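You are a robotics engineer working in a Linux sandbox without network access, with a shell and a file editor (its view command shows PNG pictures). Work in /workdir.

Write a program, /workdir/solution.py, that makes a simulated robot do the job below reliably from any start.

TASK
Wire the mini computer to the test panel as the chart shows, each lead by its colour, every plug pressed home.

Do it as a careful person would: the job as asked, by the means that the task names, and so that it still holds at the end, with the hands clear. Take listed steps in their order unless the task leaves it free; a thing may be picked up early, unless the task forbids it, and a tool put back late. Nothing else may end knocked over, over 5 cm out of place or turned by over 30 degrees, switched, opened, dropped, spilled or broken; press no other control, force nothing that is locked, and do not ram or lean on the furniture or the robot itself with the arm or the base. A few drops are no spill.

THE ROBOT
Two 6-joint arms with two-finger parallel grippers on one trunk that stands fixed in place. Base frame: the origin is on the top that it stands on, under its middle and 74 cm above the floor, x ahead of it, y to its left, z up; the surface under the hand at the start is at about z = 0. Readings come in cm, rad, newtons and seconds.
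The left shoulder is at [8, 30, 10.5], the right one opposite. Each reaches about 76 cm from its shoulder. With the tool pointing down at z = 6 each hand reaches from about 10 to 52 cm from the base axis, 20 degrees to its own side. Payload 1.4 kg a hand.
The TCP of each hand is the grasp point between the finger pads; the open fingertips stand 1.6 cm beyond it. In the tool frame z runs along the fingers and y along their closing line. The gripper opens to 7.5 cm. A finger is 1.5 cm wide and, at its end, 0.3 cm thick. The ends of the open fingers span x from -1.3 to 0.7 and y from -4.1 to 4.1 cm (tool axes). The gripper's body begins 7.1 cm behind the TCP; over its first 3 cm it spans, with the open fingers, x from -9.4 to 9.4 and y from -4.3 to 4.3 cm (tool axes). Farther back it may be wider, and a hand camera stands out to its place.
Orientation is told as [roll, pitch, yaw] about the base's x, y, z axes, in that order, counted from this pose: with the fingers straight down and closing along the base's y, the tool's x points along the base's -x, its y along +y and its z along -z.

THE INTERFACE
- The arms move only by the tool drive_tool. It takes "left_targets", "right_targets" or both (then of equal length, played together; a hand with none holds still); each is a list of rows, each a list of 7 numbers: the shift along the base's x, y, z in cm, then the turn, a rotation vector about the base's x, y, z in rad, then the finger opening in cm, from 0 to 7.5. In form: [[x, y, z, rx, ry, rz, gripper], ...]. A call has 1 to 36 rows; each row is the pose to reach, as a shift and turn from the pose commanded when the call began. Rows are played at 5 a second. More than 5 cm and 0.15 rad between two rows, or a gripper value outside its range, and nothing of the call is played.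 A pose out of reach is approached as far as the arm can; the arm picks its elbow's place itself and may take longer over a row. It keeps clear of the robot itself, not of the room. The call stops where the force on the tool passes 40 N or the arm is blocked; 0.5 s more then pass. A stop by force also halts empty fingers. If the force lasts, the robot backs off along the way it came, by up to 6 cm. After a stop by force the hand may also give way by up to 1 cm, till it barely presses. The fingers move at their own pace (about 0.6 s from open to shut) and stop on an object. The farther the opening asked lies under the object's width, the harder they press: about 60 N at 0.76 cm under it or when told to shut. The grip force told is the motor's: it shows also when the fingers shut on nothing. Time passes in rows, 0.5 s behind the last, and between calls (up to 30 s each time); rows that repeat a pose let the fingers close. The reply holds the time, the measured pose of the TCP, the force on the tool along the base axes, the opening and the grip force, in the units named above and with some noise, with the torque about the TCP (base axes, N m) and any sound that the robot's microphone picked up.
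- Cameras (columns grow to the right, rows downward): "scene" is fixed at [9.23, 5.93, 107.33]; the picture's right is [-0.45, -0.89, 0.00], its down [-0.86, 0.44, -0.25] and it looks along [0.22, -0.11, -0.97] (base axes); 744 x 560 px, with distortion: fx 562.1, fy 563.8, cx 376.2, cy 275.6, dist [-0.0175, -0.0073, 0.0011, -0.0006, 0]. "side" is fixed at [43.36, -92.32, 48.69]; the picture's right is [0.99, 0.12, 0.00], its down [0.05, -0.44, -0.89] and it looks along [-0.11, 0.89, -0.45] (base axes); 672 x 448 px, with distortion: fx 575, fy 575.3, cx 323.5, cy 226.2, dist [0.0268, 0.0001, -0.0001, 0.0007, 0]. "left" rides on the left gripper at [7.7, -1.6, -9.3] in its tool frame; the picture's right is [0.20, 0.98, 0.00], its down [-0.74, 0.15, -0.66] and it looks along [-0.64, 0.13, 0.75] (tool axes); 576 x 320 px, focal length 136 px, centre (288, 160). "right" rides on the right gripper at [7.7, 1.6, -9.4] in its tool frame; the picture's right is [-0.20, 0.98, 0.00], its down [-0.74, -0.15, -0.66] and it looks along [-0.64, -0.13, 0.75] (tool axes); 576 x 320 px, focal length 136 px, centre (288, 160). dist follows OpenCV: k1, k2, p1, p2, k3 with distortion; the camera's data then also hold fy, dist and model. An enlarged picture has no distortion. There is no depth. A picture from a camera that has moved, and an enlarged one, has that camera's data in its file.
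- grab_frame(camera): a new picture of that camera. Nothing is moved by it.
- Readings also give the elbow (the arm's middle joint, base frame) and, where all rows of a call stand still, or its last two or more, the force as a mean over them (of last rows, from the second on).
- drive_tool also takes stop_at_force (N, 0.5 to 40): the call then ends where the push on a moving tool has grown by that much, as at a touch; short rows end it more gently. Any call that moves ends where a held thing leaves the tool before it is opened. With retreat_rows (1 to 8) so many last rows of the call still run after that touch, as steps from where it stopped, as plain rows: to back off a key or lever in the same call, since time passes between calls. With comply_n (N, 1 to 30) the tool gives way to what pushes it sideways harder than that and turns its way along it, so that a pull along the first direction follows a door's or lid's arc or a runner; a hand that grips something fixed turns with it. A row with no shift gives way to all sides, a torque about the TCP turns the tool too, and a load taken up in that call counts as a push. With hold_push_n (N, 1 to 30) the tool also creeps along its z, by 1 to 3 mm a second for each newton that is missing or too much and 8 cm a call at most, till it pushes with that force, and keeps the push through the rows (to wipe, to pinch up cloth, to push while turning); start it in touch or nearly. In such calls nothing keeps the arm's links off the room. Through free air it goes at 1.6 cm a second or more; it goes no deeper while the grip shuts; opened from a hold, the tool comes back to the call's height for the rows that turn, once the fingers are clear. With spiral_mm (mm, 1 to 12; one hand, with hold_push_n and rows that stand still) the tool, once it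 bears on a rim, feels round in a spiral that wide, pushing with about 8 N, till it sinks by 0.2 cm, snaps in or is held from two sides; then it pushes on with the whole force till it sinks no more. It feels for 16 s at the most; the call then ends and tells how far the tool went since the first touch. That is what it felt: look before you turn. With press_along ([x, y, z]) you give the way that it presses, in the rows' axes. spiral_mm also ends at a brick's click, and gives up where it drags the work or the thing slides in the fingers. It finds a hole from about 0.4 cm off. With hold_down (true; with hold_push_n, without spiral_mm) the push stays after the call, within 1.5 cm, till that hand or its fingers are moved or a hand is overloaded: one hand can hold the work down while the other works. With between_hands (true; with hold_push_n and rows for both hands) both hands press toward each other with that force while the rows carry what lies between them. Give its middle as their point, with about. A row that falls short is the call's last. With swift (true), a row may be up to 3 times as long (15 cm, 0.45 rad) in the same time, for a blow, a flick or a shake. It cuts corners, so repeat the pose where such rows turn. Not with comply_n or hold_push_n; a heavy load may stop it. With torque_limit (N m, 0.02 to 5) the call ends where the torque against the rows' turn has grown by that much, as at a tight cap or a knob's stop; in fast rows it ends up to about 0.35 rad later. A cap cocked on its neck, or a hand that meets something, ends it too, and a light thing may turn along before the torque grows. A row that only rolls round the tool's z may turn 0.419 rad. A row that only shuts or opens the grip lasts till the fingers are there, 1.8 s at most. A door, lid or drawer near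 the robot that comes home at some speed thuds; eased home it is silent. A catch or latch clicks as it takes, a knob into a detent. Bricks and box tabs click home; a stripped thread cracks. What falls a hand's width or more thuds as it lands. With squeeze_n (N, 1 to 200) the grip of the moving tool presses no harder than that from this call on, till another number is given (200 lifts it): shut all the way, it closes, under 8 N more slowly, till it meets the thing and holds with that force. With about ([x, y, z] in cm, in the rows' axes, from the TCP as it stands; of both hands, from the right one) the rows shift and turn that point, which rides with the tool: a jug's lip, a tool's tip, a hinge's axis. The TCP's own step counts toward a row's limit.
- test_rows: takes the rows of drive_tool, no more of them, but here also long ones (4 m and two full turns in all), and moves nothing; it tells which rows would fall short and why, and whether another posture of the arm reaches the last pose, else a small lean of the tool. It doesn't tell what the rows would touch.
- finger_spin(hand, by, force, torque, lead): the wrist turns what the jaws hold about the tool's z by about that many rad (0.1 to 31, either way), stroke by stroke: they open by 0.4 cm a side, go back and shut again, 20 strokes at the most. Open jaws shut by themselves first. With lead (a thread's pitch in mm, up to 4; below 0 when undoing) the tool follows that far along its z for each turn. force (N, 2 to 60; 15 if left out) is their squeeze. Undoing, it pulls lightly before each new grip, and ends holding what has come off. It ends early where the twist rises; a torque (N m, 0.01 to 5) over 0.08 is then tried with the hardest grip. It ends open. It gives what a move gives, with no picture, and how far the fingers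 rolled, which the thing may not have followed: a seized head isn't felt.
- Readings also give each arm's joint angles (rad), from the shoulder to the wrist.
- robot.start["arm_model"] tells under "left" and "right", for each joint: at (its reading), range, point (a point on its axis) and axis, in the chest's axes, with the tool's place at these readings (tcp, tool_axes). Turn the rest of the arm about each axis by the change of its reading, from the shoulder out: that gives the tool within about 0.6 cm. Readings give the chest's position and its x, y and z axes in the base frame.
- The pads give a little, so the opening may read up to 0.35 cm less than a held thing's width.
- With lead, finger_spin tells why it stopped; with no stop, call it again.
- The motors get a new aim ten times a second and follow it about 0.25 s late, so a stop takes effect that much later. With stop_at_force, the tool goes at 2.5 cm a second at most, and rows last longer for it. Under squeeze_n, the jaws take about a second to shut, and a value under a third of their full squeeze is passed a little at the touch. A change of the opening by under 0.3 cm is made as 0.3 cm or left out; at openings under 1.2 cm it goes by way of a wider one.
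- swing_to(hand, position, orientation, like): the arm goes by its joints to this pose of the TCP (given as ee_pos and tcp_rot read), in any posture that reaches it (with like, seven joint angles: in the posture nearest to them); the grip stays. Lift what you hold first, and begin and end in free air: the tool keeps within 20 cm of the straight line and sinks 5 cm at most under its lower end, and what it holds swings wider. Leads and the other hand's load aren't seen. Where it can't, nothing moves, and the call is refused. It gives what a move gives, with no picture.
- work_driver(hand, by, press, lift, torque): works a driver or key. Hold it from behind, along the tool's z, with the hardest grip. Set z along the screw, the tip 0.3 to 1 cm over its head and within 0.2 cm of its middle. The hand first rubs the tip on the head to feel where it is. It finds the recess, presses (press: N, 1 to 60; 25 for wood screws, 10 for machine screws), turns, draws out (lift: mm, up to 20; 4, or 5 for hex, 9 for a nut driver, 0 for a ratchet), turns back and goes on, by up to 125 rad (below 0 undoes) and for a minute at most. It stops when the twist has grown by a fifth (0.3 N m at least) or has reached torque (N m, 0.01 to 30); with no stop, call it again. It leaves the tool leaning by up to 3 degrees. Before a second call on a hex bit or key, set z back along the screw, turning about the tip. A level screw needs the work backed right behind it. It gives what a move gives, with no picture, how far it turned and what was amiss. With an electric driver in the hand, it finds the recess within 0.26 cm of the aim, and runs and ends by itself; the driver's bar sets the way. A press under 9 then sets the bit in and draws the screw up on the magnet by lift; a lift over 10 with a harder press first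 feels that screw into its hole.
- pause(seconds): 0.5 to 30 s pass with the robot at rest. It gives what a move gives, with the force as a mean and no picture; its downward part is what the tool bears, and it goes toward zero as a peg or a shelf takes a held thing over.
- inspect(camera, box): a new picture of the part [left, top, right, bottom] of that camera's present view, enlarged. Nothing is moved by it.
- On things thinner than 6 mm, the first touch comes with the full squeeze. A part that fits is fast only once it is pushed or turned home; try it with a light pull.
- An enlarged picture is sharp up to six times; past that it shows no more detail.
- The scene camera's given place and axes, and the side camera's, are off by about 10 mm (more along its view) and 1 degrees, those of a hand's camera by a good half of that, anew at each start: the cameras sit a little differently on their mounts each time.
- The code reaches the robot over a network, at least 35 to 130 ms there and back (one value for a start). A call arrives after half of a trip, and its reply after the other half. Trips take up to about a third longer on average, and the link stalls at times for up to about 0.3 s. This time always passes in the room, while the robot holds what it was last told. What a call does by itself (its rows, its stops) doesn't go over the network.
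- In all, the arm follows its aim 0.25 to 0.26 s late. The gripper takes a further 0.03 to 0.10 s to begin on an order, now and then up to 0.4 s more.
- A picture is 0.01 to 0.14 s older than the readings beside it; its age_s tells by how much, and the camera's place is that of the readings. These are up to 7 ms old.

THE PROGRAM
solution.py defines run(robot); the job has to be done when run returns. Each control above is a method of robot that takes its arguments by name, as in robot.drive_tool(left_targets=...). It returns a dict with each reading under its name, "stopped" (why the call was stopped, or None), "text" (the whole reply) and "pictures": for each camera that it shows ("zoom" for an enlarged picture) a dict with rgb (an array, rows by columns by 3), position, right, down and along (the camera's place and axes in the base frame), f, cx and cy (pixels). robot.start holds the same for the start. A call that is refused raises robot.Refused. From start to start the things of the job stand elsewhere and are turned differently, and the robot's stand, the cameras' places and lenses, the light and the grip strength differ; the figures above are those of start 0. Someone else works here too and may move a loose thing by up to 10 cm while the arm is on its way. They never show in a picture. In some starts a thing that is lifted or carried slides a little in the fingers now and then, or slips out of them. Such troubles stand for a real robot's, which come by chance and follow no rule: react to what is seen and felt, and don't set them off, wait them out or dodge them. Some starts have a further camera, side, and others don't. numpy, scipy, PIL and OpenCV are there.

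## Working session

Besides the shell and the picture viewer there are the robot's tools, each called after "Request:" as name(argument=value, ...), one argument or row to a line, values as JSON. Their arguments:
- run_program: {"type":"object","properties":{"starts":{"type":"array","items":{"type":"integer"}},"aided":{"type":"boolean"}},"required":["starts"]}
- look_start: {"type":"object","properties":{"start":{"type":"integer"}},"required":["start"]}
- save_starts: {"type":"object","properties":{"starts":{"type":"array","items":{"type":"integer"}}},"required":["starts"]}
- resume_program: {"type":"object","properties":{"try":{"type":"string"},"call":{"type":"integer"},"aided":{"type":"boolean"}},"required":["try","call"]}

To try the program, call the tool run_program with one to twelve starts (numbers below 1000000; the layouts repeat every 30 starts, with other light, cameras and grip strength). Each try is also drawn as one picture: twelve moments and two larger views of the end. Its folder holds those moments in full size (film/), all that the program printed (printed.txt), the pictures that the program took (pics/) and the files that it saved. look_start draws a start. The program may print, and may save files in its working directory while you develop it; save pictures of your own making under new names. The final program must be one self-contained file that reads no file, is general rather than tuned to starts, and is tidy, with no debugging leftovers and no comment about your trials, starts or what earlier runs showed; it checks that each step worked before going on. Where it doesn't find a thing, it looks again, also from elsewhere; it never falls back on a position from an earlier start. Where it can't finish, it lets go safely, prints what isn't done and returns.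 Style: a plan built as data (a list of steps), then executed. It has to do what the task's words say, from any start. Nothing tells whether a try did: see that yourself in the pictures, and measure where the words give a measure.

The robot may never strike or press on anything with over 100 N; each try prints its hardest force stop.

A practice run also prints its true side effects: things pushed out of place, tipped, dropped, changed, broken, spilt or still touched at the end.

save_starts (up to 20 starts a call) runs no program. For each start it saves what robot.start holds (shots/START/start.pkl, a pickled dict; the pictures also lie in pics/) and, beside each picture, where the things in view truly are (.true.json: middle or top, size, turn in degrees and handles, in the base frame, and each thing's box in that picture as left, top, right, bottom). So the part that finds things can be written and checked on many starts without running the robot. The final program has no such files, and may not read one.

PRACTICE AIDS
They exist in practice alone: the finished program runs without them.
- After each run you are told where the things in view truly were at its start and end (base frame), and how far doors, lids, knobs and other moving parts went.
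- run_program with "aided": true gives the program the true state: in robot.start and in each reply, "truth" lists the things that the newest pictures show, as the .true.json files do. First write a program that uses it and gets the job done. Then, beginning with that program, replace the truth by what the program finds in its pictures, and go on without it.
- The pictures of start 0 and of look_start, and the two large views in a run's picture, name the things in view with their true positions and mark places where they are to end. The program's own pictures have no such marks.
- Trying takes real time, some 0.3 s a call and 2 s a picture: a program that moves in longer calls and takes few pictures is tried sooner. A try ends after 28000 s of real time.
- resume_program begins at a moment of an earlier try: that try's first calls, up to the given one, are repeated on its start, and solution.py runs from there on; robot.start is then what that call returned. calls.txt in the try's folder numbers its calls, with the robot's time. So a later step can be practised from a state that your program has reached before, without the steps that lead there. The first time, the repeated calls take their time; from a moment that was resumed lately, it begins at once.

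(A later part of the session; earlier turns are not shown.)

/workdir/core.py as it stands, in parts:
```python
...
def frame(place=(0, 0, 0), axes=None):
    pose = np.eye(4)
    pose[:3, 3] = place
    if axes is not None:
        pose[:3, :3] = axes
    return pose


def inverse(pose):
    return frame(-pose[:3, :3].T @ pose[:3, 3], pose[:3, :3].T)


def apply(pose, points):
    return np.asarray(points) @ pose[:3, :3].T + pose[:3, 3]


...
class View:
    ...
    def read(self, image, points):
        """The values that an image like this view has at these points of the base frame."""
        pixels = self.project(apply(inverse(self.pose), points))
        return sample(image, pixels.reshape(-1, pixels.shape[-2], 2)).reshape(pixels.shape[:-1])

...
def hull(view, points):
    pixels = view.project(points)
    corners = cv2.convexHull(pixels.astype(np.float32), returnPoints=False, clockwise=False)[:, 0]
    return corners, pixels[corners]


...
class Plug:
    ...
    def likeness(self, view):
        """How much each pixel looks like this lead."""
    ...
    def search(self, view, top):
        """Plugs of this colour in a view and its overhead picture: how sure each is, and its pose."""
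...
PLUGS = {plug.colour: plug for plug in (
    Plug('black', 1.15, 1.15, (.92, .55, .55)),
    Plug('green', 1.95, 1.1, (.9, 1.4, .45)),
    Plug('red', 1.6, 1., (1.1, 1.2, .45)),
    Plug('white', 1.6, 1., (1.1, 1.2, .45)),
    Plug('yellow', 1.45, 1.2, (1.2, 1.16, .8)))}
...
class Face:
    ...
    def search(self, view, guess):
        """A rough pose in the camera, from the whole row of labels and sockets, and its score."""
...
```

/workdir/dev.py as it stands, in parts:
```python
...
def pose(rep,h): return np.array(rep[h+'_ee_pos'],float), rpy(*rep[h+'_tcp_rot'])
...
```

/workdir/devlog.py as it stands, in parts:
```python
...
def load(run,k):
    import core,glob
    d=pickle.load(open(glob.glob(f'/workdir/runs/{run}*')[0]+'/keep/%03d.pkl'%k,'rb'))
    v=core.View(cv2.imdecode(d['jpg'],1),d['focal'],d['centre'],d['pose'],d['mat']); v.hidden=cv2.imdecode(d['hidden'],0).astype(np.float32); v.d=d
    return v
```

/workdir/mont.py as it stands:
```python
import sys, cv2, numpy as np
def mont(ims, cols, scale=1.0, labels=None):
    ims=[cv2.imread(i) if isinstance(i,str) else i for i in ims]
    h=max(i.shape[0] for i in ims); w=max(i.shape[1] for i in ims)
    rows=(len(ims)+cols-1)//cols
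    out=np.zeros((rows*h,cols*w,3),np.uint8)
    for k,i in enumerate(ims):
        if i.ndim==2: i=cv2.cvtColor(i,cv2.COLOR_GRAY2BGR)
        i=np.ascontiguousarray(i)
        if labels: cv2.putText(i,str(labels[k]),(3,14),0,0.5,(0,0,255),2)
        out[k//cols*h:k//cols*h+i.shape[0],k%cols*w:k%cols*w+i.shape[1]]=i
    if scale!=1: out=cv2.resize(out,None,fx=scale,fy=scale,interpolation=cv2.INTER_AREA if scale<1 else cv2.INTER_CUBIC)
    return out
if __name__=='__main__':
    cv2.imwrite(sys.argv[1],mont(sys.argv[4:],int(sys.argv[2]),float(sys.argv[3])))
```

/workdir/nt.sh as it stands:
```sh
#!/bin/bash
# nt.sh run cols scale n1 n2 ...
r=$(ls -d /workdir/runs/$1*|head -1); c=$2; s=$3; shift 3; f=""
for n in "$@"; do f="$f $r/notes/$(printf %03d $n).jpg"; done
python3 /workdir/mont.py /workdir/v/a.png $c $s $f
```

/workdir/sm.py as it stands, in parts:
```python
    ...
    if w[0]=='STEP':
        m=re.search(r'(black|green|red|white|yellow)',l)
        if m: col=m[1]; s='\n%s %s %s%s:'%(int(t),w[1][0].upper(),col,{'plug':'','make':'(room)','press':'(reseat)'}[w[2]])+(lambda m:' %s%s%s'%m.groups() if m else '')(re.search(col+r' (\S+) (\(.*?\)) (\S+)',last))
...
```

```bash
cd /workdir; python3 sm.py 037_start42 | cut -c1-420 | head -30; echo; python3 sm.py 037_start62 | cut -c1-520 | head -16
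```

```text
S2 
35 R green(room): 0.75(36.3 -30.2)-98 | SHIFT i1 r3.0 n4 | grip -0.31 n6 | bed(28 -30)-77 c-2.5 | S2 0.82(27.1 -30.4)-83 
65 R black: 0.69(30.8 -25.6)-90 | grip -0.05 n10 | DONE | S2 
111 R white: 0.82(35.2 -42.2)-83 | grip -0.12 n17 | DONE | S2 
158 R green: 0.79(27.0 -30.4)-83 | grip -0.07 n26 | DONE | S2 
202 R red: 0.86(15.4 -45.3)-90 | SHIFT i0 r2.9 n32 | grip -0.1 n34 | bed(27 -40)-92 c-2.5 | S1 0.80(27.7 -40.6)-81 | grip -0.12 n37 | DONE | S2 
269 R yellow: 0.81(22.0 -35.1)-96 | grip -0.1 n44 | DONE | S7 0.79(26.9 18.7)81 
335 L white(room): 0.85(29.9 20.8)98 | SHIFT i1 r2.2 n61 | grip -0.35 n63 | bed(25 26)77 c-2.5 | S8 0.81(25.5 27.2)75 
385 L black: 0.54(42.8 34.4)-105 | SHIFT i1 r2.5 n72 | !! the lead is not where it was n73 
392 L black: 0.54(42.8 34.4)-105 | S7 0.56(41.9 33.5)75 | grip -0.05 n82 | DONE | S2 
459 L white: 0.78(25.2 26.8)75 | grip -0.12 n89 | DONE | S2 
512 L yellow: 0.66(27.5 18.9)75 | grip -0.1 n96 | DONE | S2 
556 L red: 0.67(12.8 18.9)89 | SHIFT i0 r2.2 n102 | grip -0.1 n105 | bed(21 19)49 c-1.6 | S2 0.81(22.3 18.7)59 | grip -0.14 n109 | DONE | S2 
632 L green: 0.76(33.0 31.7)96 | grip -0.07 n116 | DONE | check black 0.0 0.0 0.0 | check black 0.0 0.0 0.0 | check black 0.0 0.0 0.0 | check black 0.0 0.0 0.0 
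686 L green(reseat): 0.76(33.0 31.7)96 | RESEAT green True 
714 L red(reseat): | RESEAT red True | S8 
757 L black: | S8 0.36(45.0 0.8)135 | SHIFT i3 r1.8 n170 | !! the lead is not where it was n171 
779 L black: 0.36(45.0 0.8)135 | S8 | !! the plug is not to be seen n179 | S8 
813 L black: | S8 0.40(27.2 46.4)173 | !! the lead is out of reach n196 
830 L black: 0.40(27.2 46.4)173 | S8 | !! the plug is not to be seen n204 | S8 
863 L black: | S8 | !! the plug is not to be seen n220 
880 L black: | S8 | !! the plug is not to be seen n228 | S8 0.38(45.0 0.8)135 
916 L black: 0.38(45.0 0.8)135 | SHIFT i3 r1.7 n242 | !! the lead is not where it was n243 
923 L black: 0.38(45.0 0.8)135 | S8 0.39(25.1 45.5)15 | SHIFT i0 r2.8 n252 | !! the lead is not where it was n253 | S8 
962 L black: | S8 0.37(13.6 44.8)173 | SHIFT i0 r2.9 n270 | !! the lead is not where it was n271 
985 L black: 0.37(13.6 44.8)173 | S8 0.38(19.1 47.4)173 | !! the lead is out of reach n280 | S8 
1019 L black: | S8 0.42(45.1 0.8)135 | SHIFT i6 r1.8 n297 | !! the lead is not where it was n298 
1043 L black: 0.42(45.1 0.8)135 | S8 | !! the plug is not to be seen n306 | S8 
1079 L black: | S8 | !! the plug is not to be seen n327 
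1096 L black: | S8 | !! the plug is not to be seen n335 | S8 

S2 
35 R yellow(room): 0.81(36.0 -31.1)-90 | SHIFT i1 r2.7 n4 | grip -0.34 n6 | bed(27 -11)-49 c-0.6 | S2 0.66(24.6 -14.9)-51 
64 R white: 0.86(36.1 -44.6)-83 | grip -0.14 n11 | DONE | S2 
107 R black: 0.66(25.9 -30.8)-90 | grip -0.06 n18 | DONE | S2 
154 R green: 0.77(32.1 -38.2)-96 | STOP row 6 (right hand): the force on the tool passed its limit  | grip -0.05 n26 | DONE | S2 
202 R yellow: 0.72(26.0 -15.6)-38 | grip -0.11 n33 | DONE | S2 
247 R red: 0.86(17.1 -42.8)-90 | SHIFT i0 r2.9 n39 | grip -0.09 n41 | bed(24 -42)-92 c-2.8 | S1 0.80(25.5 -41.3)-81 | grip -0.14 n44 | DONE | S4 0.88(14.7 21.6)89 
334 L green(room): 0.72(33.4 25.6)105 | SHIFT i1 r2.4 n58 | grip -0.37 n60 | bed(28 32)92 c-2.7 | S2 0.83(29.5 31.7)96 
363 L white: 0.63(30.1 20.2)89 | HIGH 1.057 | HIGH 1.101 | HIGH 1.131 | !! the fingers do not get down beside the lead n70 
391 L white: 0.63(30.1 20.2)89 | S8 0.54(28.8 20.6)89 | SHIFT i15 r1.7 n79 | grip -0.37 n81 | bed(34 30)77 c-1.1 | S2 0.82(27.9 23.3)111 | SHIFT i0 r2.7 n85 | grip -0.09 n87 | bed(26 21)63 c-2.6 | S1 0.84(25.5 21.4)96 | grip -0.12 n90 | DONE | S4 
527 L black: 0.70(19.5 32.7)96 | SHIFT i0 r2.5 n98 | grip -0.06 n100 | bed(24 32)92 c-2.9 | S1 0.76(22.7 32.3)89 | grip -0.06 n103 | felt -0.426 | DONE | S2 
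603 L yellow(room): 0.74(32.7 19.1)75 | SHIFT i6 r1.5 n110 | HIGH 0.49 | grip -0.37 n112 | STOP row 4 (left hand): the held thing left the tool; the comman | !! stopped in row 4 (left hand): the held thing left th n112 | S2 0.77(32.9 19.0)75 
633 L yellow(room): 0.77(32.9 19.0)75 | SHIFT i9 r1.8 n115 | grip -0.34 n117 | bed(22 17)49 c-0.0 | S2 0.56(26.9 6.9)0 
663 L yellow: 0.56(26.9 6.9)0 | !! the lead is not where it was n121 
669 L yellow: 0.56(26.9 6.9)0 | S4 0.57(26.2 7.2)-6 | SHIFT i3 r1.8 n126 | STOP row 5 (left hand): the force on the tool passed its limit a | HIGH 0.36 | grip -0.32 n128 | bed(33 17)34 c-0.2 | S2 0.62(31.6 9.8)-36 | grip -0.3 n134 | ONSIDE | S2 0.65(31.6 9.6)-36 | SHIFT i12 r2.0 n137 | grip -0.26 n139 | bed(21 19)49 c2.5 | S2 0.67(27.4 10.6)-15 | HIGH 0.346 | grip -0.3 n145 | ONSIDE | S3 0.57(26.5 11.2)-15 | SHIFT i1 r1.8 n149 | HIGH 0.46 | grip -0.37 n151 | bed(33 21)20 c17.4 | S3 0.56(24.1 18.2)-165 | SHIFT i1 r1
856 L yellow: 0.66(26.7 15.1)0 | SHIFT i4 r2.0 n165 | grip -0.18 n167 | bed(21 19)49 c2.3 | S2 0.83(20.7 18.0)59 | !! the lead is not where it was n173 
```

```bash
cd /workdir; ./nt.sh 037_start42 2 1.0 94 95 96 99
```

```text
(no output)
```

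View /workdir/v/a.png

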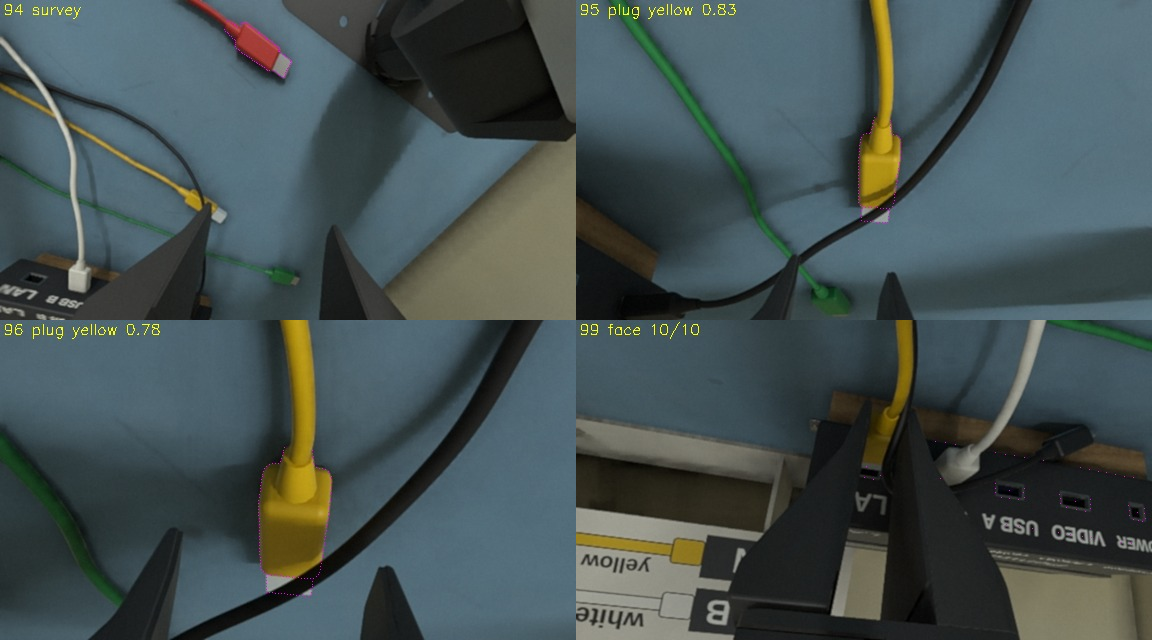

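```bash
cd /workdir; cat devlog.py; cat t24.py; ls runs/037_start42*/ | head -20; ls runs | tail -45 | tr '\n' ' '; du -sh runs; df -h . | tail -1
```

```text
import numpy as np, cv2, os, pickle, time
np.set_printoptions(precision=2,suppress=True,linewidth=220)
S=dict(n=0,k=0,on=False,out=None,notes=[])
def begin():
    S.update(on=True,out=open('out.txt','w'),n=0,k=0); os.makedirs('notes',exist_ok=True); os.makedirs('keep',exist_ok=True)
T0=time.time()
def CLOCK(): return '%.0f/%.0f'%(time.time()-T0,time.process_time())
def LOG(*a):
    if S['out']: print(*[round(float(x),3) if isinstance(x,(float,np.floating)) else x for x in a],file=S['out'],flush=True)
def NOTE(tag,view,px):
    im=view.rgb[...,::-1].clip(0,255).astype(np.uint8).copy()
    for p in px:
        if 0<=p[0]<view.width-1 and 0<=p[1]<view.height-1: im[int(round(p[1])),int(round(p[0]))]=(255,0,255)
    cv2.putText(im,'%d %s'%(S['n'],tag),(3,14),0,.5,(0,255,255),1)
    if S['on']: cv2.imwrite('notes/%03d.jpg'%S['n'],im,[1,92]); LOG('  note',S['n'],tag,'keep',S['k']-1)
    else: S['notes'].append(im)
    S['n']+=1
def KEEP(arm,view):
    if not S['on']: return
    r={k:v for k,v in arm.reply.items() if k not in('pictures','arm_model')}
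    pickle.dump(dict(jpg=cv2.imencode('.png',view.rgb.astype(np.uint8))[1],focal=view.focal,centre=view.centre,pose=view.pose,mat=view.mat,hidden=cv2.imencode('.png',view.hidden.astype(np.uint8))[1],name=arm.name,in_camera=arm.in_camera,tool=arm.pose,gap=arm.gap,reply=r),open('keep/%03d.pkl'%S['k'],'wb')); S['k']+=1
def TRUTH(arm,colour=None): return [t for t in arm.reply.get('truth',[]) if 'plug' in t['name'] and (colour is None or colour in t['name'])]
def load(run,k):
    import core,glob
    d=pickle.load(open(glob.glob(f'/workdir/runs/{run}*')[0]+'/keep/%03d.pkl'%k,'rb'))
    v=core.View(cv2.imdecode(d['jpg'],1),d['focal'],d['centre'],d['pose'],d['mat']); v.hidden=cv2.imdecode(d['hidden'],0).astype(np.float32); v.d=d
    return v
import glob,re,sys,time,numpy as np,cv2,pickle
import core,devlog
from core import *
def cases(pattern,lo,hi):
    for run in sorted(sum([glob.glob('runs/'+p) for p in pattern],[])):
        try: L=open(run+'/out.txt').read().split('\n')
        except: continue
        prev=None;n=0
        for i,l in enumerate(L):
            if l.startswith('lying'):
                v=[float(x) for x in re.findall(r'-?\d+\.?\d*',l)]
                m=re.search(r'note (\d+) plug (\w+) (\S+) keep (\d+)',L[i-1])
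                if m and lo<=v[0]<hi and n<4:
                    n+=1
                    yield run[5:],int(m[4]),m[2],v
if __name__=='__main__':
    for c in cases(['029*','030*','037*','038*','039*'],0,.45): print(c)
calls.txt
film
film.png
keep
notes
out.txt
pics
printed.txt
solution.py
025_start21 026_start21 026_start24 027_start24 027_start26 028_start24 029_start15 029_start17 029_start19 029_start22 029_start70 029_start72 029_start74 029_start76 030_start28 030_start51 030_start54 030_start56 030_start60 030_start62 030_start63 030_start65 030_start66 030_start68 030_start71 030_start73 032_start62 033_start62 034_start62 035_start62 036_start62 037_start19 037_start40 037_start42 037_start56 037_start62 037_start71 038_start62 039_start62 040_start62 041_start62 042_start62 043_start62 044_start100 044_start101 5.5G	runs
/dev/vda        252G  7.1G   75G   9% /
```

```bash
cd /workdir; cat > t28.py <<'E'
import glob,re,sys,numpy as np,cv2,pickle
import core,devlog
from core import *
def cases(pattern):
    for run in sorted(sum([glob.glob('runs/'+p) for p in pattern],[])):
        try: L=open(run+'/out.txt').read().split('\n')
        except: continue
        seated={'left':set(),'right':set()}; name=None; note=None
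        for i,l in enumerate(L):
            if l.startswith('STEP'):
                name=l.split()[1]; m=re.search(r'(black|green|red|white|yellow)',l); col=m and m[1]
            if l.startswith('DONE'): seated[name].add(l.split()[1])
            m=re.search(r'note (\d+) (plug|cord) .*keep (\d+)',l)
            if m: note=m
            if l.startswith('lying') or l.startswith('cord '):
                v=[float(x) for x in re.findall(r'-?\d+\.?\d*',l)]
                if v[0]>.34 and note and seated[name]-{col}:
                    spot=frame(v[1:4],Rotation.from_euler('xyz',v[4:7],True).as_matrix())
                    yield run[5:],int(note[3]),int(note[1]),col,l.startswith('cord'),spot,sorted(seated[name]-{col})
def crossing(view,spot,by_cord,colour,front,top,half):
    pts=np.array([[x,y,z] for x in (-1.,front) for y in (-half,half) for z in (.5,top)])
    mask=np.zeros(view.hidden.shape,np.uint8)
    poly=hull(view,apply(inverse(view.pose)@spot,pts))[1]
    cv2.fillConvexPoly(mask,np.round(poly).astype(np.int32),1)
    like=PLUGS[colour].likeness(view)
    px=view.focal/np.linalg.norm(view.pose[:3,3]-spot[:3,3])
    k=max(2,int(.25*px))
    m=cv2.morphologyEx(np.uint8((like>.6)&(view.hidden<.5)),cv2.MORPH_OPEN,np.ones((k,k),np.uint8))
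    return (m&mask).sum()/px**2,poly
if __name__=='__main__':
    out=[];n=0
    for run,keep,note,col,by_cord,spot,seated in cases(['029*','030*','037*']):
        view=devlog.load(run,keep)
        if view.focal<600: continue
        n+=1
        r={c:crossing(view,spot,by_cord,c,1.,3.,.6) for c in seated}
        c=max(r,key=lambda c:r[c][0])
        if r[c][0]>.02:
            print(run,keep,note,col,by_cord,c,round(r[c][0],2))
            im=view.rgb[...,::-1].astype(np.uint8).copy(); cv2.polylines(im,[np.round(r[c][1]).astype(np.int32)],True,(255,0,255))
            cv2.putText(im,'%s %d %s %.2f'%(run,note,c,r[c][0]),(3,24),0,.9,(0,255,255),2); out.append((r[c][0],im))
    print(n,len(out)); pickle.dump(out,open('/tmp/cross.pkl','wb'))
E
time python3 t28.py
```

```text
029_start15 35 32 yellow False white 0.25
029_start15 46 44 red False white 0.28
029_start15 91 98 black False white 0.24
029_start15 102 110 red False white 0.26
029_start15 109 117 yellow False white 0.68
029_start17 28 26 black False white 0.05
029_start17 39 39 yellow False white 0.32
029_start17 47 47 red False white 0.27
029_start17 94 103 red False white 0.22
029_start17 101 110 yellow False white 0.28
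029_start19 61 69 black False white 0.09
029_start19 62 70 black False white 0.07
029_start19 88 100 yellow False white 0.47
029_start19 98 111 red False white 0.24
029_start19 157 177 red True white 0.5
029_start19 160 180 red False white 0.26
029_start19 167 187 yellow False white 0.34
029_start22 30 26 yellow False white 0.39
029_start22 45 43 red False white 0.2
029_start22 71 75 white False black 0.04
029_start22 90 97 red False white 0.24
029_start22 100 107 yellow False black 0.64
029_start70 36 35 yellow False white 0.23
029_start70 45 45 red False black 0.26
029_start70 46 46 red False black 0.16
029_start70 93 103 red False white 0.2
029_start70 103 115 yellow False white 1.49
029_start72 46 44 yellow False white 0.3
029_start72 57 57 red False white 0.14
029_start72 89 99 black False white 0.25
029_start72 116 127 yellow False white 0.28
029_start74 46 46 yellow False white 0.32
029_start74 57 57 yellow False white 0.29
029_start74 100 111 red False white 0.23
029_start74 107 119 yellow False white 0.31
029_start76 19 17 green False white 0.21
029_start76 44 44 yellow False white 0.42
029_start76 56 58 red False white 0.34
029_start76 90 101 black True white 0.14
029_start76 112 125 yellow False white 0.45
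030_start28 40 41 yellow False white 0.2
030_start28 51 53 green True black 0.25
030_start28 140 157 yellow False white 0.31
030_start28 152 170 red False white 0.25
030_start51 30 27 red False white 0.32
030_start51 37 34 yellow False white 0.39
030_start51 61 70 green False white 1.06
030_start51 81 94 black True white 0.5
030_start51 92 105 red False white 0.26
030_start51 99 113 yellow False white 1.83
030_start54 35 32 yellow False white 0.34
030_start54 68 72 red False white 0.67
030_start54 71 75 red False white 0.38
030_start54 104 113 black True red 0.1
030_start54 116 125 yellow False white 1.43
030_start54 132 147 red False white 0.26
030_start56 27 25 red False white 0.13
030_start56 38 37 yellow True red 0.43
030_start56 42 41 yellow False red 0.36
030_start56 137 152 yellow True white 1.43
030_start56 140 155 yellow False white 0.27
030_start56 184 205 white False black 0.12
030_start56 209 238 red False black 0.42
030_start56 212 243 red False white 0.11
030_start56 231 273 red False black 0.35
030_start56 247 300 red False white 0.18
030_start56 264 329 red False black 0.1
030_start56 268 336 red False white 0.1
030_start56 275 344 yellow False white 0.23
030_start56 278 347 yellow False white 0.27
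030_start56 304 384 red False yellow 0.45
030_start56 316 403 red True yellow 0.1
030_start56 317 404 red True yellow 0.24
030_start56 336 430 red False white 1.53
030_start56 340 436 red False white 1.11
030_start56 344 442 red False white 1.08
030_start56 348 448 red False white 0.31
030_start56 352 454 red False white 1.05
030_start56 363 469 red False white 1.06
030_start56 367 475 red False white 1.6
030_start56 371 481 red False white 1.14
030_start56 375 487 red False white 1.54
030_start56 379 493 red False white 1.09
030_start56 383 499 red False white 1.58
030_start56 389 507 red False white 1.24
030_start56 393 513 red False white 0.74
030_start56 397 519 red False white 0.64
030_start56 401 525 red False white 0.87
030_start56 405 530 red False white 0.14
030_start56 408 533 red False white 0.91
030_start56 433 567 yellow False white 1.07
030_start56 437 574 yellow False white 1.07
030_start56 447 585 yellow True red 0.73
030_start56 450 588 yellow False white 0.29
030_start56 529 676 red True white 0.27
030_start56 549 698 white False yellow 0.18
030_start56 550 700 white False yellow 0.17
030_start56 551 702 white False yellow 0.17
030_start56 556 708 white True red 0.65
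030_start56 587 742 red False white 0.9
030_start60 31 28 yellow False white 0.29
030_start60 41 39 red False white 0.24
030_start60 80 87 red False white 0.36
030_start60 83 90 red False white 0.19
030_start60 90 97 yellow False white 0.64
030_start62 24 21 yellow False white 0.29
030_start62 104 120 black False white 0.13
030_start62 113 131 yellow False white 0.33
030_start62 117 137 yellow False white 0.33
030_start62 121 143 yellow False white 0.34
030_start62 125 149 yellow False white 0.33
030_start62 129 155 yellow False white 0.33
030_start62 133 161 yellow False white 0.36
030_start62 137 167 yellow False white 0.34
030_start62 141 173 yellow False white 0.34
030_start62 145 179 yellow False white 0.33
030_start62 149 185 yellow False white 0.33
030_start62 153 191 yellow False white 0.34
030_start62 157 197 yellow False white 0.35
030_start62 161 203 yellow False white 0.29
030_start62 165 209 yellow False white 0.32
030_start62 169 215 yellow False white 0.32
030_start62 173 221 yellow False white 0.29
030_start62 179 228 red False white 0.06
030_start62 182 231 red False white 0.28
030_start62 189 240 yellow False white 0.4
030_start62 193 246 yellow False white 0.31
030_start62 197 252 yellow False white 0.34
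030_start62 201 258 yellow False white 0.29
030_start62 205 264 yellow False white 0.39
030_start62 209 270 yellow False white 0.34
030_start62 213 276 yellow False white 0.31
030_start62 217 282 yellow False white 0.33
030_start62 221 287 yellow False white 0.33
030_start62 225 293 yellow False white 0.35
030_start62 229 299 yellow False white 0.32
030_start62 233 304 yellow False white 0.32
030_start62 237 310 yellow False white 0.34
030_start62 241 316 yellow False white 0.34
030_start62 245 322 yellow False white 0.31
030_start62 249 328 yellow False white 0.34
030_start62 255 336 yellow False white 0.33
030_start62 259 342 yellow False white 0.34
030_start62 263 347 yellow False white 0.32
030_start62 267 353 yellow False white 0.31
030_start62 271 359 yellow False white 0.31
030_start62 275 365 yellow False white 0.33
030_start62 279 371 yellow False white 0.31
030_start62 283 377 yellow False white 0.32
030_start62 287 383 yellow False white 0.34
030_start62 291 389 yellow False white 0.33
030_start62 295 395 yellow False white 0.35
030_start62 299 401 yellow False white 0.33
030_start62 303 407 yellow False white 0.35
030_start62 307 413 yellow False white 0.32
030_start62 311 419 yellow False white 0.32
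030_start62 315 425 yellow False white 0.37
030_start62 321 433 yellow False white 0.33
030_start62 325 439 yellow False white 0.33
030_start62 329 445 yellow False white 0.35
030_start62 333 451 yellow False white 0.34
030_start62 337 457 yellow False white 0.33
030_start62 341 463 yellow False white 0.33
030_start62 345 469 yellow False white 0.37
030_start62 349 475 yellow False white 0.32
030_start62 353 481 yellow False white 0.34
030_start62 357 487 yellow False white 0.34
030_start62 361 493 yellow False white 0.31
030_start62 365 499 yellow False white 0.34
030_start62 369 504 yellow False white 0.32
030_start62 373 509 yellow False white 0.31
030_start62 377 515 yellow False white 0.3
030_start62 381 520 yellow False white 0.35
030_start62 387 527 yellow False white 0.31
030_start62 391 532 yellow False white 0.32
030_start62 395 538 yellow False white 0.33
030_start62 399 544 yellow False white 0.33
030_start62 403 550 yellow False white 0.32
030_start62 407 556 yellow False white 0.36
030_start62 411 562 yellow False white 0.34
030_start62 415 568 yellow False white 0.34
030_start62 419 574 yellow False white 0.39
030_start62 423 580 yellow False white 0.42
030_start62 427 586 yellow False white 0.35
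030_start62 431 592 yellow False white 0.35
030_start62 435 598 yellow False white 0.36
030_start62 439 603 yellow False white 0.31
030_start62 443 609 yellow False white 0.46
030_start62 447 614 yellow False white 0.32
030_start62 454 627 yellow False white 0.65
030_start62 458 633 yellow False white 0.54
030_start62 462 639 yellow False white 0.48
030_start62 466 645 yellow False white 0.54
030_start62 470 651 yellow False white 0.56
030_start62 474 657 yellow False white 0.31
030_start62 478 662 yellow False white 0.33
030_start62 482 668 yellow False white 0.56
030_start62 486 674 yellow False white 0.77
030_start62 490 680 yellow False white 0.61
030_start62 494 686 yellow False white 0.52
030_start62 498 691 yellow False white 0.33
030_start62 502 697 yellow False white 0.59
030_start62 506 703 yellow False white 0.63
030_start62 510 709 yellow False white 0.31
030_start62 514 715 yellow False white 0.7
030_start62 520 723 yellow False white 0.65
030_start62 524 729 yellow False white 0.71
030_start62 528 735 yellow False white 0.68
030_start62 532 741 yellow False white 0.85
030_start62 536 747 yellow False white 0.33
030_start62 540 753 yellow False white 0.33
030_start62 544 759 yellow False white 0.32
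030_start62 548 765 yellow False white 0.32
030_start62 552 771 yellow False white 0.33
030_start62 556 777 yellow False white 0.32
030_start62 560 783 yellow False white 0.32
030_start62 564 789 yellow False white 0.37
030_start62 568 795 yellow False white 0.58
030_start62 572 801 yellow False white 0.32
030_start62 576 806 yellow False white 0.31
030_start62 580 811 yellow False white 0.34
030_start62 586 819 yellow False white 0.66
030_start62 590 825 yellow False white 0.63
030_start62 594 831 yellow False white 0.72
030_start62 598 837 yellow False white 0.74
030_start62 602 842 yellow False white 0.49
030_start62 606 848 yellow False white 0.37
030_start62 610 853 yellow False white 0.36
030_start62 614 859 yellow False white 0.72
030_start62 618 865 yellow False white 0.48
030_start62 622 870 yellow False white 0.42
030_start62 626 876 yellow False white 0.83
030_start62 630 882 yellow False white 0.51
030_start62 634 888 yellow False white 0.46
030_start62 638 894 yellow False white 0.7
030_start62 642 899 yellow False white 0.53
030_start62 646 905 yellow False white 0.49
030_start62 653 918 yellow False white 0.59
030_start62 657 924 yellow False white 0.59
030_start62 661 930 yellow False white 0.58
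030_start62 665 935 yellow False white 0.65
030_start62 669 941 yellow False white 0.64
030_start62 673 946 yellow False white 0.66
030_start62 677 952 yellow False white 0.61
030_start62 681 957 yellow False white 0.67
030_start62 685 963 yellow False white 1.1
030_start62 689 969 yellow False white 0.72
030_start62 693 975 yellow False white 0.61
030_start62 697 981 yellow False white 0.99
030_start62 701 987 yellow False white 0.5
030_start62 705 993 yellow False white 0.63
030_start62 709 999 yellow False white 1.07
030_start62 713 1005 yellow False white 0.74
030_start62 719 1013 yellow False white 1.11
030_start62 723 1019 yellow False white 0.7
030_start62 727 1025 yellow False white 0.59
030_start62 731 1031 yellow False white 1.02
030_start62 735 1037 yellow False white 1.03
030_start62 739 1043 yellow False white 0.97
030_start62 743 1049 yellow False white 0.94
030_start62 747 1054 yellow False white 0.64
030_start62 751 1060 yellow False white 1.12
030_start62 755 1066 yellow False white 1.13
030_start62 759 1072 yellow False white 1.01
030_start62 763 1077 yellow False white 0.76
030_start62 767 1082 yellow False white 0.69
030_start62 771 1087 yellow False white 0.93
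030_start62 775 1093 yellow False white 1.09
030_start62 779 1099 yellow False white 1.11
030_start62 785 1106 yellow False white 0.8
030_start62 789 1112 yellow False white 1.08
030_start62 793 1118 yellow False white 1.0
030_start62 797 1124 yellow False white 0.77
030_start62 801 1130 yellow False white 1.05
030_start62 805 1136 yellow False white 0.73
030_start62 809 1141 yellow False white 0.67
030_start62 813 1147 yellow False white 0.67
030_start62 817 1152 yellow False white 0.78
030_start62 821 1158 yellow False white 1.15
030_start62 825 1163 yellow False white 0.77
030_start62 829 1169 yellow False white 1.19
030_start62 833 1175 yellow False white 1.13
030_start62 837 1181 yellow False white 1.18
030_start62 841 1187 yellow False white 1.21
030_start62 845 1193 yellow False white 1.22
030_start62 852 1205 yellow False white 0.88
030_start62 856 1211 yellow False white 1.21
030_start62 860 1217 yellow False white 1.07
030_start62 864 1223 yellow False white 1.22
030_start62 868 1229 yellow False white 1.21
030_start62 872 1235 yellow False white 1.24
030_start62 876 1241 yellow False white 1.18
030_start62 880 1247 yellow False white 1.25
030_start62 884 1253 yellow False white 1.28
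030_start62 888 1259 yellow False white 1.3
030_start62 892 1265 yellow False white 1.26
030_start62 896 1271 yellow False white 1.28
030_start62 900 1277 yellow False white 1.29
030_start62 904 1282 yellow False white 0.97
030_start62 908 1287 yellow False white 0.96
030_start62 912 1293 yellow False white 0.94
030_start62 918 1300 yellow False white 0.96
030_start62 922 1306 yellow False white 0.85
030_start62 926 1311 yellow False white 0.88
030_start62 930 1317 yellow False white 0.88
030_start62 934 1323 yellow False white 0.9
030_start62 938 1329 yellow False white 0.88
030_start62 942 1335 yellow False white 0.89
030_start62 946 1341 yellow False white 1.22
030_start62 950 1346 yellow False white 1.02
030_start62 954 1352 yellow False white 1.29
030_start62 958 1358 yellow False white 1.31
030_start62 962 1364 yellow False white 0.92
030_start62 966 1370 yellow False white 1.33
030_start62 970 1376 yellow False white 1.23
030_start62 974 1382 yellow False white 1.23
030_start62 978 1388 yellow False white 1.28
030_start62 984 1395 yellow False white 0.99
030_start62 988 1400 yellow False white 0.91
030_start62 992 1405 yellow False white 0.87
030_start62 996 1411 yellow False white 1.22
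030_start62 1000 1416 yellow False white 0.87
030_start62 1004 1422 yellow False white 1.31
030_start62 1008 1428 yellow False white 1.29
030_start62 1012 1433 yellow False white 0.9
030_start62 1016 1438 yellow False white 1.0
030_start62 1020 1444 yellow False white 1.25
030_start62 1024 1450 yellow False white 1.18
030_start62 1028 1455 yellow False white 1.14
030_start62 1032 1460 yellow False white 1.04
030_start62 1036 1465 yellow False white 0.83
030_start62 1040 1471 yellow False white 1.31
030_start62 1044 1477 yellow False white 1.3
030_start63 20 19 white False green 0.72
030_start63 37 37 yellow False white 0.33
030_start63 54 55 red False white 0.26
030_start63 102 112 red False white 0.2
030_start63 109 119 yellow False white 0.22
030_start65 36 33 yellow False white 0.27
030_start65 48 47 red False white 0.25
030_start65 81 88 red False white 0.24
030_start65 84 91 red False white 0.2
030_start65 91 98 yellow False white 0.25
030_start66 52 53 yellow False white 0.29
030_start66 59 60 red False white 0.27
030_start66 96 104 red False white 0.25
030_start66 106 116 yellow False white 0.33
030_start68 19 17 yellow False white 0.31
030_start68 33 32 red False white 0.24
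030_start68 36 35 red False white 0.29
030_start68 88 96 red False white 0.27
030_start68 95 103 yellow False white 1.53
030_start71 44 45 yellow False white 0.31
030_start71 56 58 red False white 0.25
030_start71 102 116 red False white 0.2
030_start71 109 125 yellow False white 0.25
030_start71 113 131 yellow False white 0.3
030_start71 117 137 yellow False white 0.31
030_start71 121 143 yellow False white 0.3
030_start71 125 149 yellow False white 0.3
030_start71 129 155 yellow False white 0.36
030_start71 133 161 yellow False white 0.54
030_start71 137 167 yellow False white 0.54
030_start71 141 173 yellow False white 0.77
030_start71 145 179 yellow False white 0.68
030_start71 149 185 yellow False white 0.83
030_start71 153 191 yellow False white 1.05
030_start71 157 197 yellow False white 1.27
030_start71 161 203 yellow False white 1.11
030_start71 165 209 yellow False white 1.08
030_start71 169 215 yellow False white 1.19
030_start71 175 223 yellow False white 1.29
030_start71 179 229 yellow False white 1.23
030_start71 183 235 yellow False white 1.23
030_start71 187 240 yellow False black 0.8
030_start71 191 246 yellow False white 1.44
030_start71 195 252 yellow False white 1.44
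030_start71 199 258 yellow False white 1.45
030_start71 203 264 yellow False white 1.43
030_start71 207 270 yellow False white 1.47
030_start71 211 276 yellow False white 1.35
030_start71 215 282 yellow False white 1.44
030_start71 219 288 yellow False white 1.47
030_start71 223 294 yellow False white 1.43
030_start71 227 300 yellow False white 1.45
030_start71 231 306 yellow False white 1.4
030_start71 235 312 yellow False white 1.46
030_start71 241 320 yellow False white 1.41
030_start71 245 326 yellow False white 1.36
030_start71 249 332 yellow False white 1.38
030_start71 253 338 yellow False white 1.59
030_start71 257 344 yellow False white 1.18
030_start71 261 350 yellow False white 1.21
030_start71 265 356 yellow False white 1.14
030_start71 269 362 yellow False white 1.09
030_start71 273 368 yellow False white 0.85
030_start71 277 374 yellow False white 0.88
030_start71 281 380 yellow False black 0.89
030_start71 285 386 yellow False black 0.92
030_start71 289 392 yellow False white 1.03
030_start71 293 398 yellow False black 0.9
030_start71 297 403 yellow False black 1.08
030_start71 301 409 yellow False black 0.96
030_start71 307 416 yellow False black 1.29
030_start71 311 421 yellow False black 1.19
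030_start71 315 427 yellow False black 1.09
030_start71 319 432 yellow False black 0.36
030_start71 320 434 yellow False black 1.36
030_start71 324 440 yellow False white 0.63
030_start71 328 446 yellow False black 0.73
030_start71 332 452 yellow False white 0.69
030_start71 336 458 yellow False black 0.89
030_start71 340 464 yellow False white 0.77
030_start71 344 470 yellow False black 0.98
030_start71 348 476 yellow False black 0.89
030_start71 352 482 yellow False black 0.9
030_start71 356 488 yellow False black 0.93
030_start71 360 494 yellow False white 1.06
030_start71 364 500 yellow False black 1.08
030_start71 368 506 yellow False black 1.09
030_start71 374 514 yellow False white 0.99
030_start71 378 520 yellow False black 1.63
030_start71 382 525 yellow False black 1.3
030_start71 386 531 yellow False black 1.26
030_start71 390 537 yellow False black 1.03
030_start71 394 543 yellow False black 1.15
030_start71 398 549 yellow False black 1.18
030_start71 402 555 yellow False black 1.25
030_start71 406 561 yellow False black 1.33
030_start71 410 567 yellow False black 1.33
030_start71 414 573 yellow False black 1.24
030_start71 418 579 yellow False black 1.28
030_start71 422 585 yellow False white 1.01
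030_start71 426 591 yellow False black 0.92
030_start71 430 597 yellow False black 1.6
030_start71 434 603 yellow False black 1.11
030_start71 440 611 yellow False black 1.1
030_start71 444 617 yellow False black 0.92
030_start71 448 623 yellow False black 1.08
030_start71 452 629 yellow False black 1.21
030_start71 456 635 yellow False black 0.99
030_start71 460 641 yellow False black 1.04
030_start71 464 647 yellow False black 1.08
030_start71 468 653 yellow False black 1.05
030_start71 472 659 yellow False black 1.14
030_start71 476 665 yellow False black 1.2
030_start71 480 671 yellow False black 1.2
030_start71 484 677 yellow False black 0.9
030_start71 488 683 yellow False black 1.4
030_start71 492 689 yellow False black 1.37
030_start71 496 694 yellow False black 1.37
030_start71 500 700 yellow False black 1.45
030_start71 506 708 yellow False black 1.05
030_start71 510 714 yellow False black 1.13
030_start71 514 720 yellow False black 0.96
030_start71 518 726 yellow False black 1.35
030_start71 522 732 yellow False black 1.03
030_start71 526 738 yellow False black 1.38
030_start71 530 744 yellow False black 1.17
030_start71 534 750 yellow False black 1.33
030_start71 538 756 yellow False black 1.15
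030_start71 542 762 yellow False black 0.84
030_start71 546 768 yellow False black 1.39
030_start71 550 774 yellow False black 1.12
030_start71 554 780 yellow False black 1.22
030_start71 558 786 yellow False black 1.01
030_start71 562 792 yellow False black 1.36
030_start71 566 798 yellow False black 1.11
030_start71 572 806 yellow False black 1.39
030_start71 576 812 yellow False black 1.08
030_start71 580 818 yellow False black 1.1
030_start71 584 824 yellow False black 1.39
030_start71 588 830 yellow False black 1.3
030_start71 592 836 yellow False black 1.07
030_start71 596 842 yellow False black 1.13
030_start71 600 848 yellow False black 1.08
030_start71 604 854 yellow False black 1.12
030_start71 608 859 yellow False black 1.56
030_start71 612 865 yellow False black 1.16
030_start71 616 871 yellow False black 1.35
030_start71 620 877 yellow False black 1.12
030_start71 624 883 yellow False black 1.25
030_start71 628 889 yellow False black 1.12
030_start71 632 895 yellow False black 1.36
030_start71 638 903 yellow False black 1.01
030_start71 642 909 yellow False black 1.11
030_start71 646 915 yellow False black 1.39
030_start71 650 921 yellow False black 1.21
030_start71 654 927 yellow False black 1.14
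030_start71 658 933 yellow False black 1.08
030_start71 662 939 yellow False black 1.05
030_start71 666 945 yellow False black 1.34
030_start71 670 951 yellow False black 1.04
030_start71 674 957 yellow False black 1.1
030_start71 678 963 yellow False black 1.43
030_start71 682 969 yellow False black 0.93
030_start71 686 975 yellow False black 1.0
030_start71 690 981 yellow False black 1.44
030_start71 694 987 yellow False black 1.07
030_start71 698 993 yellow False black 1.46
030_start71 705 1006 yellow False black 1.35
030_start71 709 1012 yellow False black 1.41
030_start71 713 1018 yellow False black 1.07
030_start71 717 1024 yellow False black 1.42
030_start71 721 1030 yellow False black 1.44
030_start71 725 1036 yellow False black 1.43
030_start71 729 1042 yellow False black 1.27
030_start71 733 1048 yellow False black 1.33
030_start71 737 1054 yellow False black 1.39
030_start71 741 1060 yellow False black 1.37
030_start71 745 1066 yellow False black 1.43
030_start71 749 1072 yellow False black 1.34
030_start71 753 1078 yellow False black 1.4
030_start71 757 1084 yellow False black 1.4
030_start71 761 1090 yellow False black 1.04
030_start71 765 1096 yellow False black 1.4
030_start71 771 1104 yellow False black 1.42
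030_start71 775 1110 yellow False black 1.36
030_start71 779 1116 yellow False black 1.4
030_start71 783 1122 yellow False black 1.15
030_start71 787 1128 yellow False black 1.45
030_start71 791 1134 yellow False black 1.08
030_start71 795 1140 yellow False black 1.41
030_start71 799 1146 yellow False black 1.27
030_start71 803 1152 yellow False black 1.16
030_start71 807 1158 yellow False black 1.38
030_start71 811 1164 yellow False black 1.22
030_start71 815 1170 yellow False black 1.14
030_start71 819 1176 yellow False black 1.19
030_start71 823 1182 yellow False black 1.33
030_start71 827 1188 yellow False black 1.27
030_start71 831 1194 yellow False black 1.18
030_start71 837 1202 yellow False black 1.39
030_start71 841 1208 yellow False black 1.44
030_start71 845 1214 yellow False black 1.32
030_start71 849 1220 yellow False black 1.05
030_start71 853 1226 yellow False black 1.4
030_start71 857 1232 yellow False black 1.14
030_start71 861 1238 yellow False black 1.44
030_start71 865 1244 yellow False black 1.36
030_start71 869 1250 yellow False black 1.23
030_start71 873 1256 yellow False black 1.46
030_start71 877 1262 yellow False black 1.42
030_start71 881 1268 yellow False black 1.1
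030_start71 885 1274 yellow False black 1.42
030_start71 889 1280 yellow False black 1.4
030_start71 893 1286 yellow False black 1.38
030_start71 897 1292 yellow False black 1.22
030_start71 904 1305 yellow False black 1.46
030_start71 908 1311 yellow False black 1.41
030_start71 912 1317 yellow False black 1.37
030_start71 916 1323 yellow False black 1.36
030_start71 920 1329 yellow False black 1.37
030_start71 924 1335 yellow False black 1.2
030_start71 928 1341 yellow False black 1.43
030_start71 932 1347 yellow False black 1.46
030_start71 936 1353 yellow False black 1.47
030_start71 940 1359 yellow False black 1.34
030_start71 944 1365 yellow False black 1.43
030_start71 948 1370 yellow False black 0.95
030_start71 952 1376 yellow False black 1.43
030_start71 956 1382 yellow False black 1.42
030_start71 960 1387 yellow False black 1.47
030_start71 964 1393 yellow False black 1.92
030_start71 970 1400 yellow True white 0.58
030_start71 973 1403 yellow False white 1.16
030_start73 26 24 yellow False white 0.35
030_start73 36 35 red False white 0.06
030_start73 98 108 yellow False white 0.47
037_start19 31 30 white False black 0.06
037_start19 42 43 red False white 0.19
037_start19 45 46 red False black 0.2
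037_start19 52 53 yellow False white 0.36
037_start19 74 82 green False white 0.15
037_start19 87 96 yellow False white 0.33
037_start19 94 103 black False white 0.08
037_start19 95 104 black False white 0.07
037_start19 106 116 red False white 0.31
037_start40 33 33 black False white 0.16
037_start40 34 34 black False white 0.06
037_start40 51 52 red False white 0.26
037_start40 64 68 yellow False white 1.85
037_start40 102 116 yellow False white 0.31
037_start40 113 128 red False white 0.2
037_start42 20 17 white False black 0.15
037_start42 27 26 green False white 0.42
037_start42 34 34 red False white 0.1
037_start42 37 37 red False white 0.42
037_start42 44 44 yellow False white 0.32
037_start42 89 96 yellow False black 0.17
037_start56 54 53 yellow False white 0.33
037_start56 57 57 yellow False white 0.25
037_start56 110 118 yellow False white 0.2
037_start62 20 18 black False white 0.33
037_start62 34 33 yellow False white 0.57
037_start62 41 41 red False white 0.46
037_start62 44 44 red False white 0.36
037_start62 98 112 yellow True white 0.65
037_start62 115 134 yellow False white 0.24
037_start62 123 145 yellow False white 0.27
037_start62 128 151 yellow True black 0.24
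037_start62 140 167 yellow True black 0.49
037_start62 148 178 yellow True black 0.44
037_start71 19 18 black False white 0.34
037_start71 30 30 yellow False white 0.34
037_start71 37 37 green False black 0.41
037_start71 47 48 red False white 0.29
037_start71 71 80 yellow False white 0.37
037_start71 103 114 red False white 0.25
856 609
real	0m32.302s
user	0m21.377s
sys	0m6.598s
```

```bash
cd /workdir; cat > /tmp/e.py <<'E'
import re
s=open('/workdir/t28.py').read()
a=s.index('def crossing'); 
s=s[:a]+'''def crossing(view,spot,by_cord,colour,plug,front,top,half):
    pts=np.array([[x,y,z] for x in (-1.,front) for y in (-half,half) for z in (.5,top)])
    mask=np.zeros(view.hidden.shape,np.uint8)
    poly=hull(view,apply(inverse(view.pose)@spot,pts))[1]
    cv2.fillConvexPoly(mask,np.round(poly).astype(np.int32),1)
    like=PLUGS[colour].likeness(view)
    px=view.focal/np.linalg.norm(view.pose[:3,3]-spot[:3,3])
    k=max(2,int(.2*px))
    m=cv2.morphologyEx(np.uint8((like>.5)&(view.hidden<.5)),cv2.MORPH_OPEN,np.ones((k,k),np.uint8))
    m-=cv2.morphologyEx(m,cv2.MORPH_OPEN,np.ones((int(1.*px),)*2,np.uint8))
    n,lab,st,_=cv2.connectedComponentsWithStats(m)
    long=np.hypot(st[:,2],st[:,3])>3*px; long[0]=False
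    return (long[lab]&(mask>0)).sum()/px**2,poly
if __name__=='__main__':
    out=[];n=0;import collections;cnt=collections.Counter()
    for run,keep,note,col,by_cord,spot,seated in cases(['029*','030*','037*']):
        cnt[run,col]+=1
        if cnt[run,col]>14: continue
        view=devlog.load(run,keep)
        if view.focal<600: continue
        n+=1
        r={c:crossing(view,spot,by_cord,c,PLUGS[col],1.,3.,.8) for c in seated}
        c=max(r,key=lambda c:r[c][0])
        if r[c][0]>.03:
            im=view.rgb[...,::-1].astype(np.uint8).copy(); cv2.polylines(im,[np.round(r[c][1]).astype(np.int32)],True,(255,0,255),2)
            cv2.putText(im,'%s %d %s %.2f'%(run,note,c,r[c][0]),(3,28),0,1,(0,255,255),2); out.append(cv2.resize(im,None,fx=.45,fy=.45,interpolation=cv2.INTER_AREA))
    print(n,len(out))
    out=out[:42]; out+=[0*out[0]]*(-len(out)%6)
    cv2.imwrite('v/a.png',np.vstack([np.hstack(out[i:i+6]) for i in range(0,len(out),6)]))
'''
open('/workdir/t28.py','w').write(s)
E
python3 /tmp/e.py; python3 t28.py
```

```text
372 23
```

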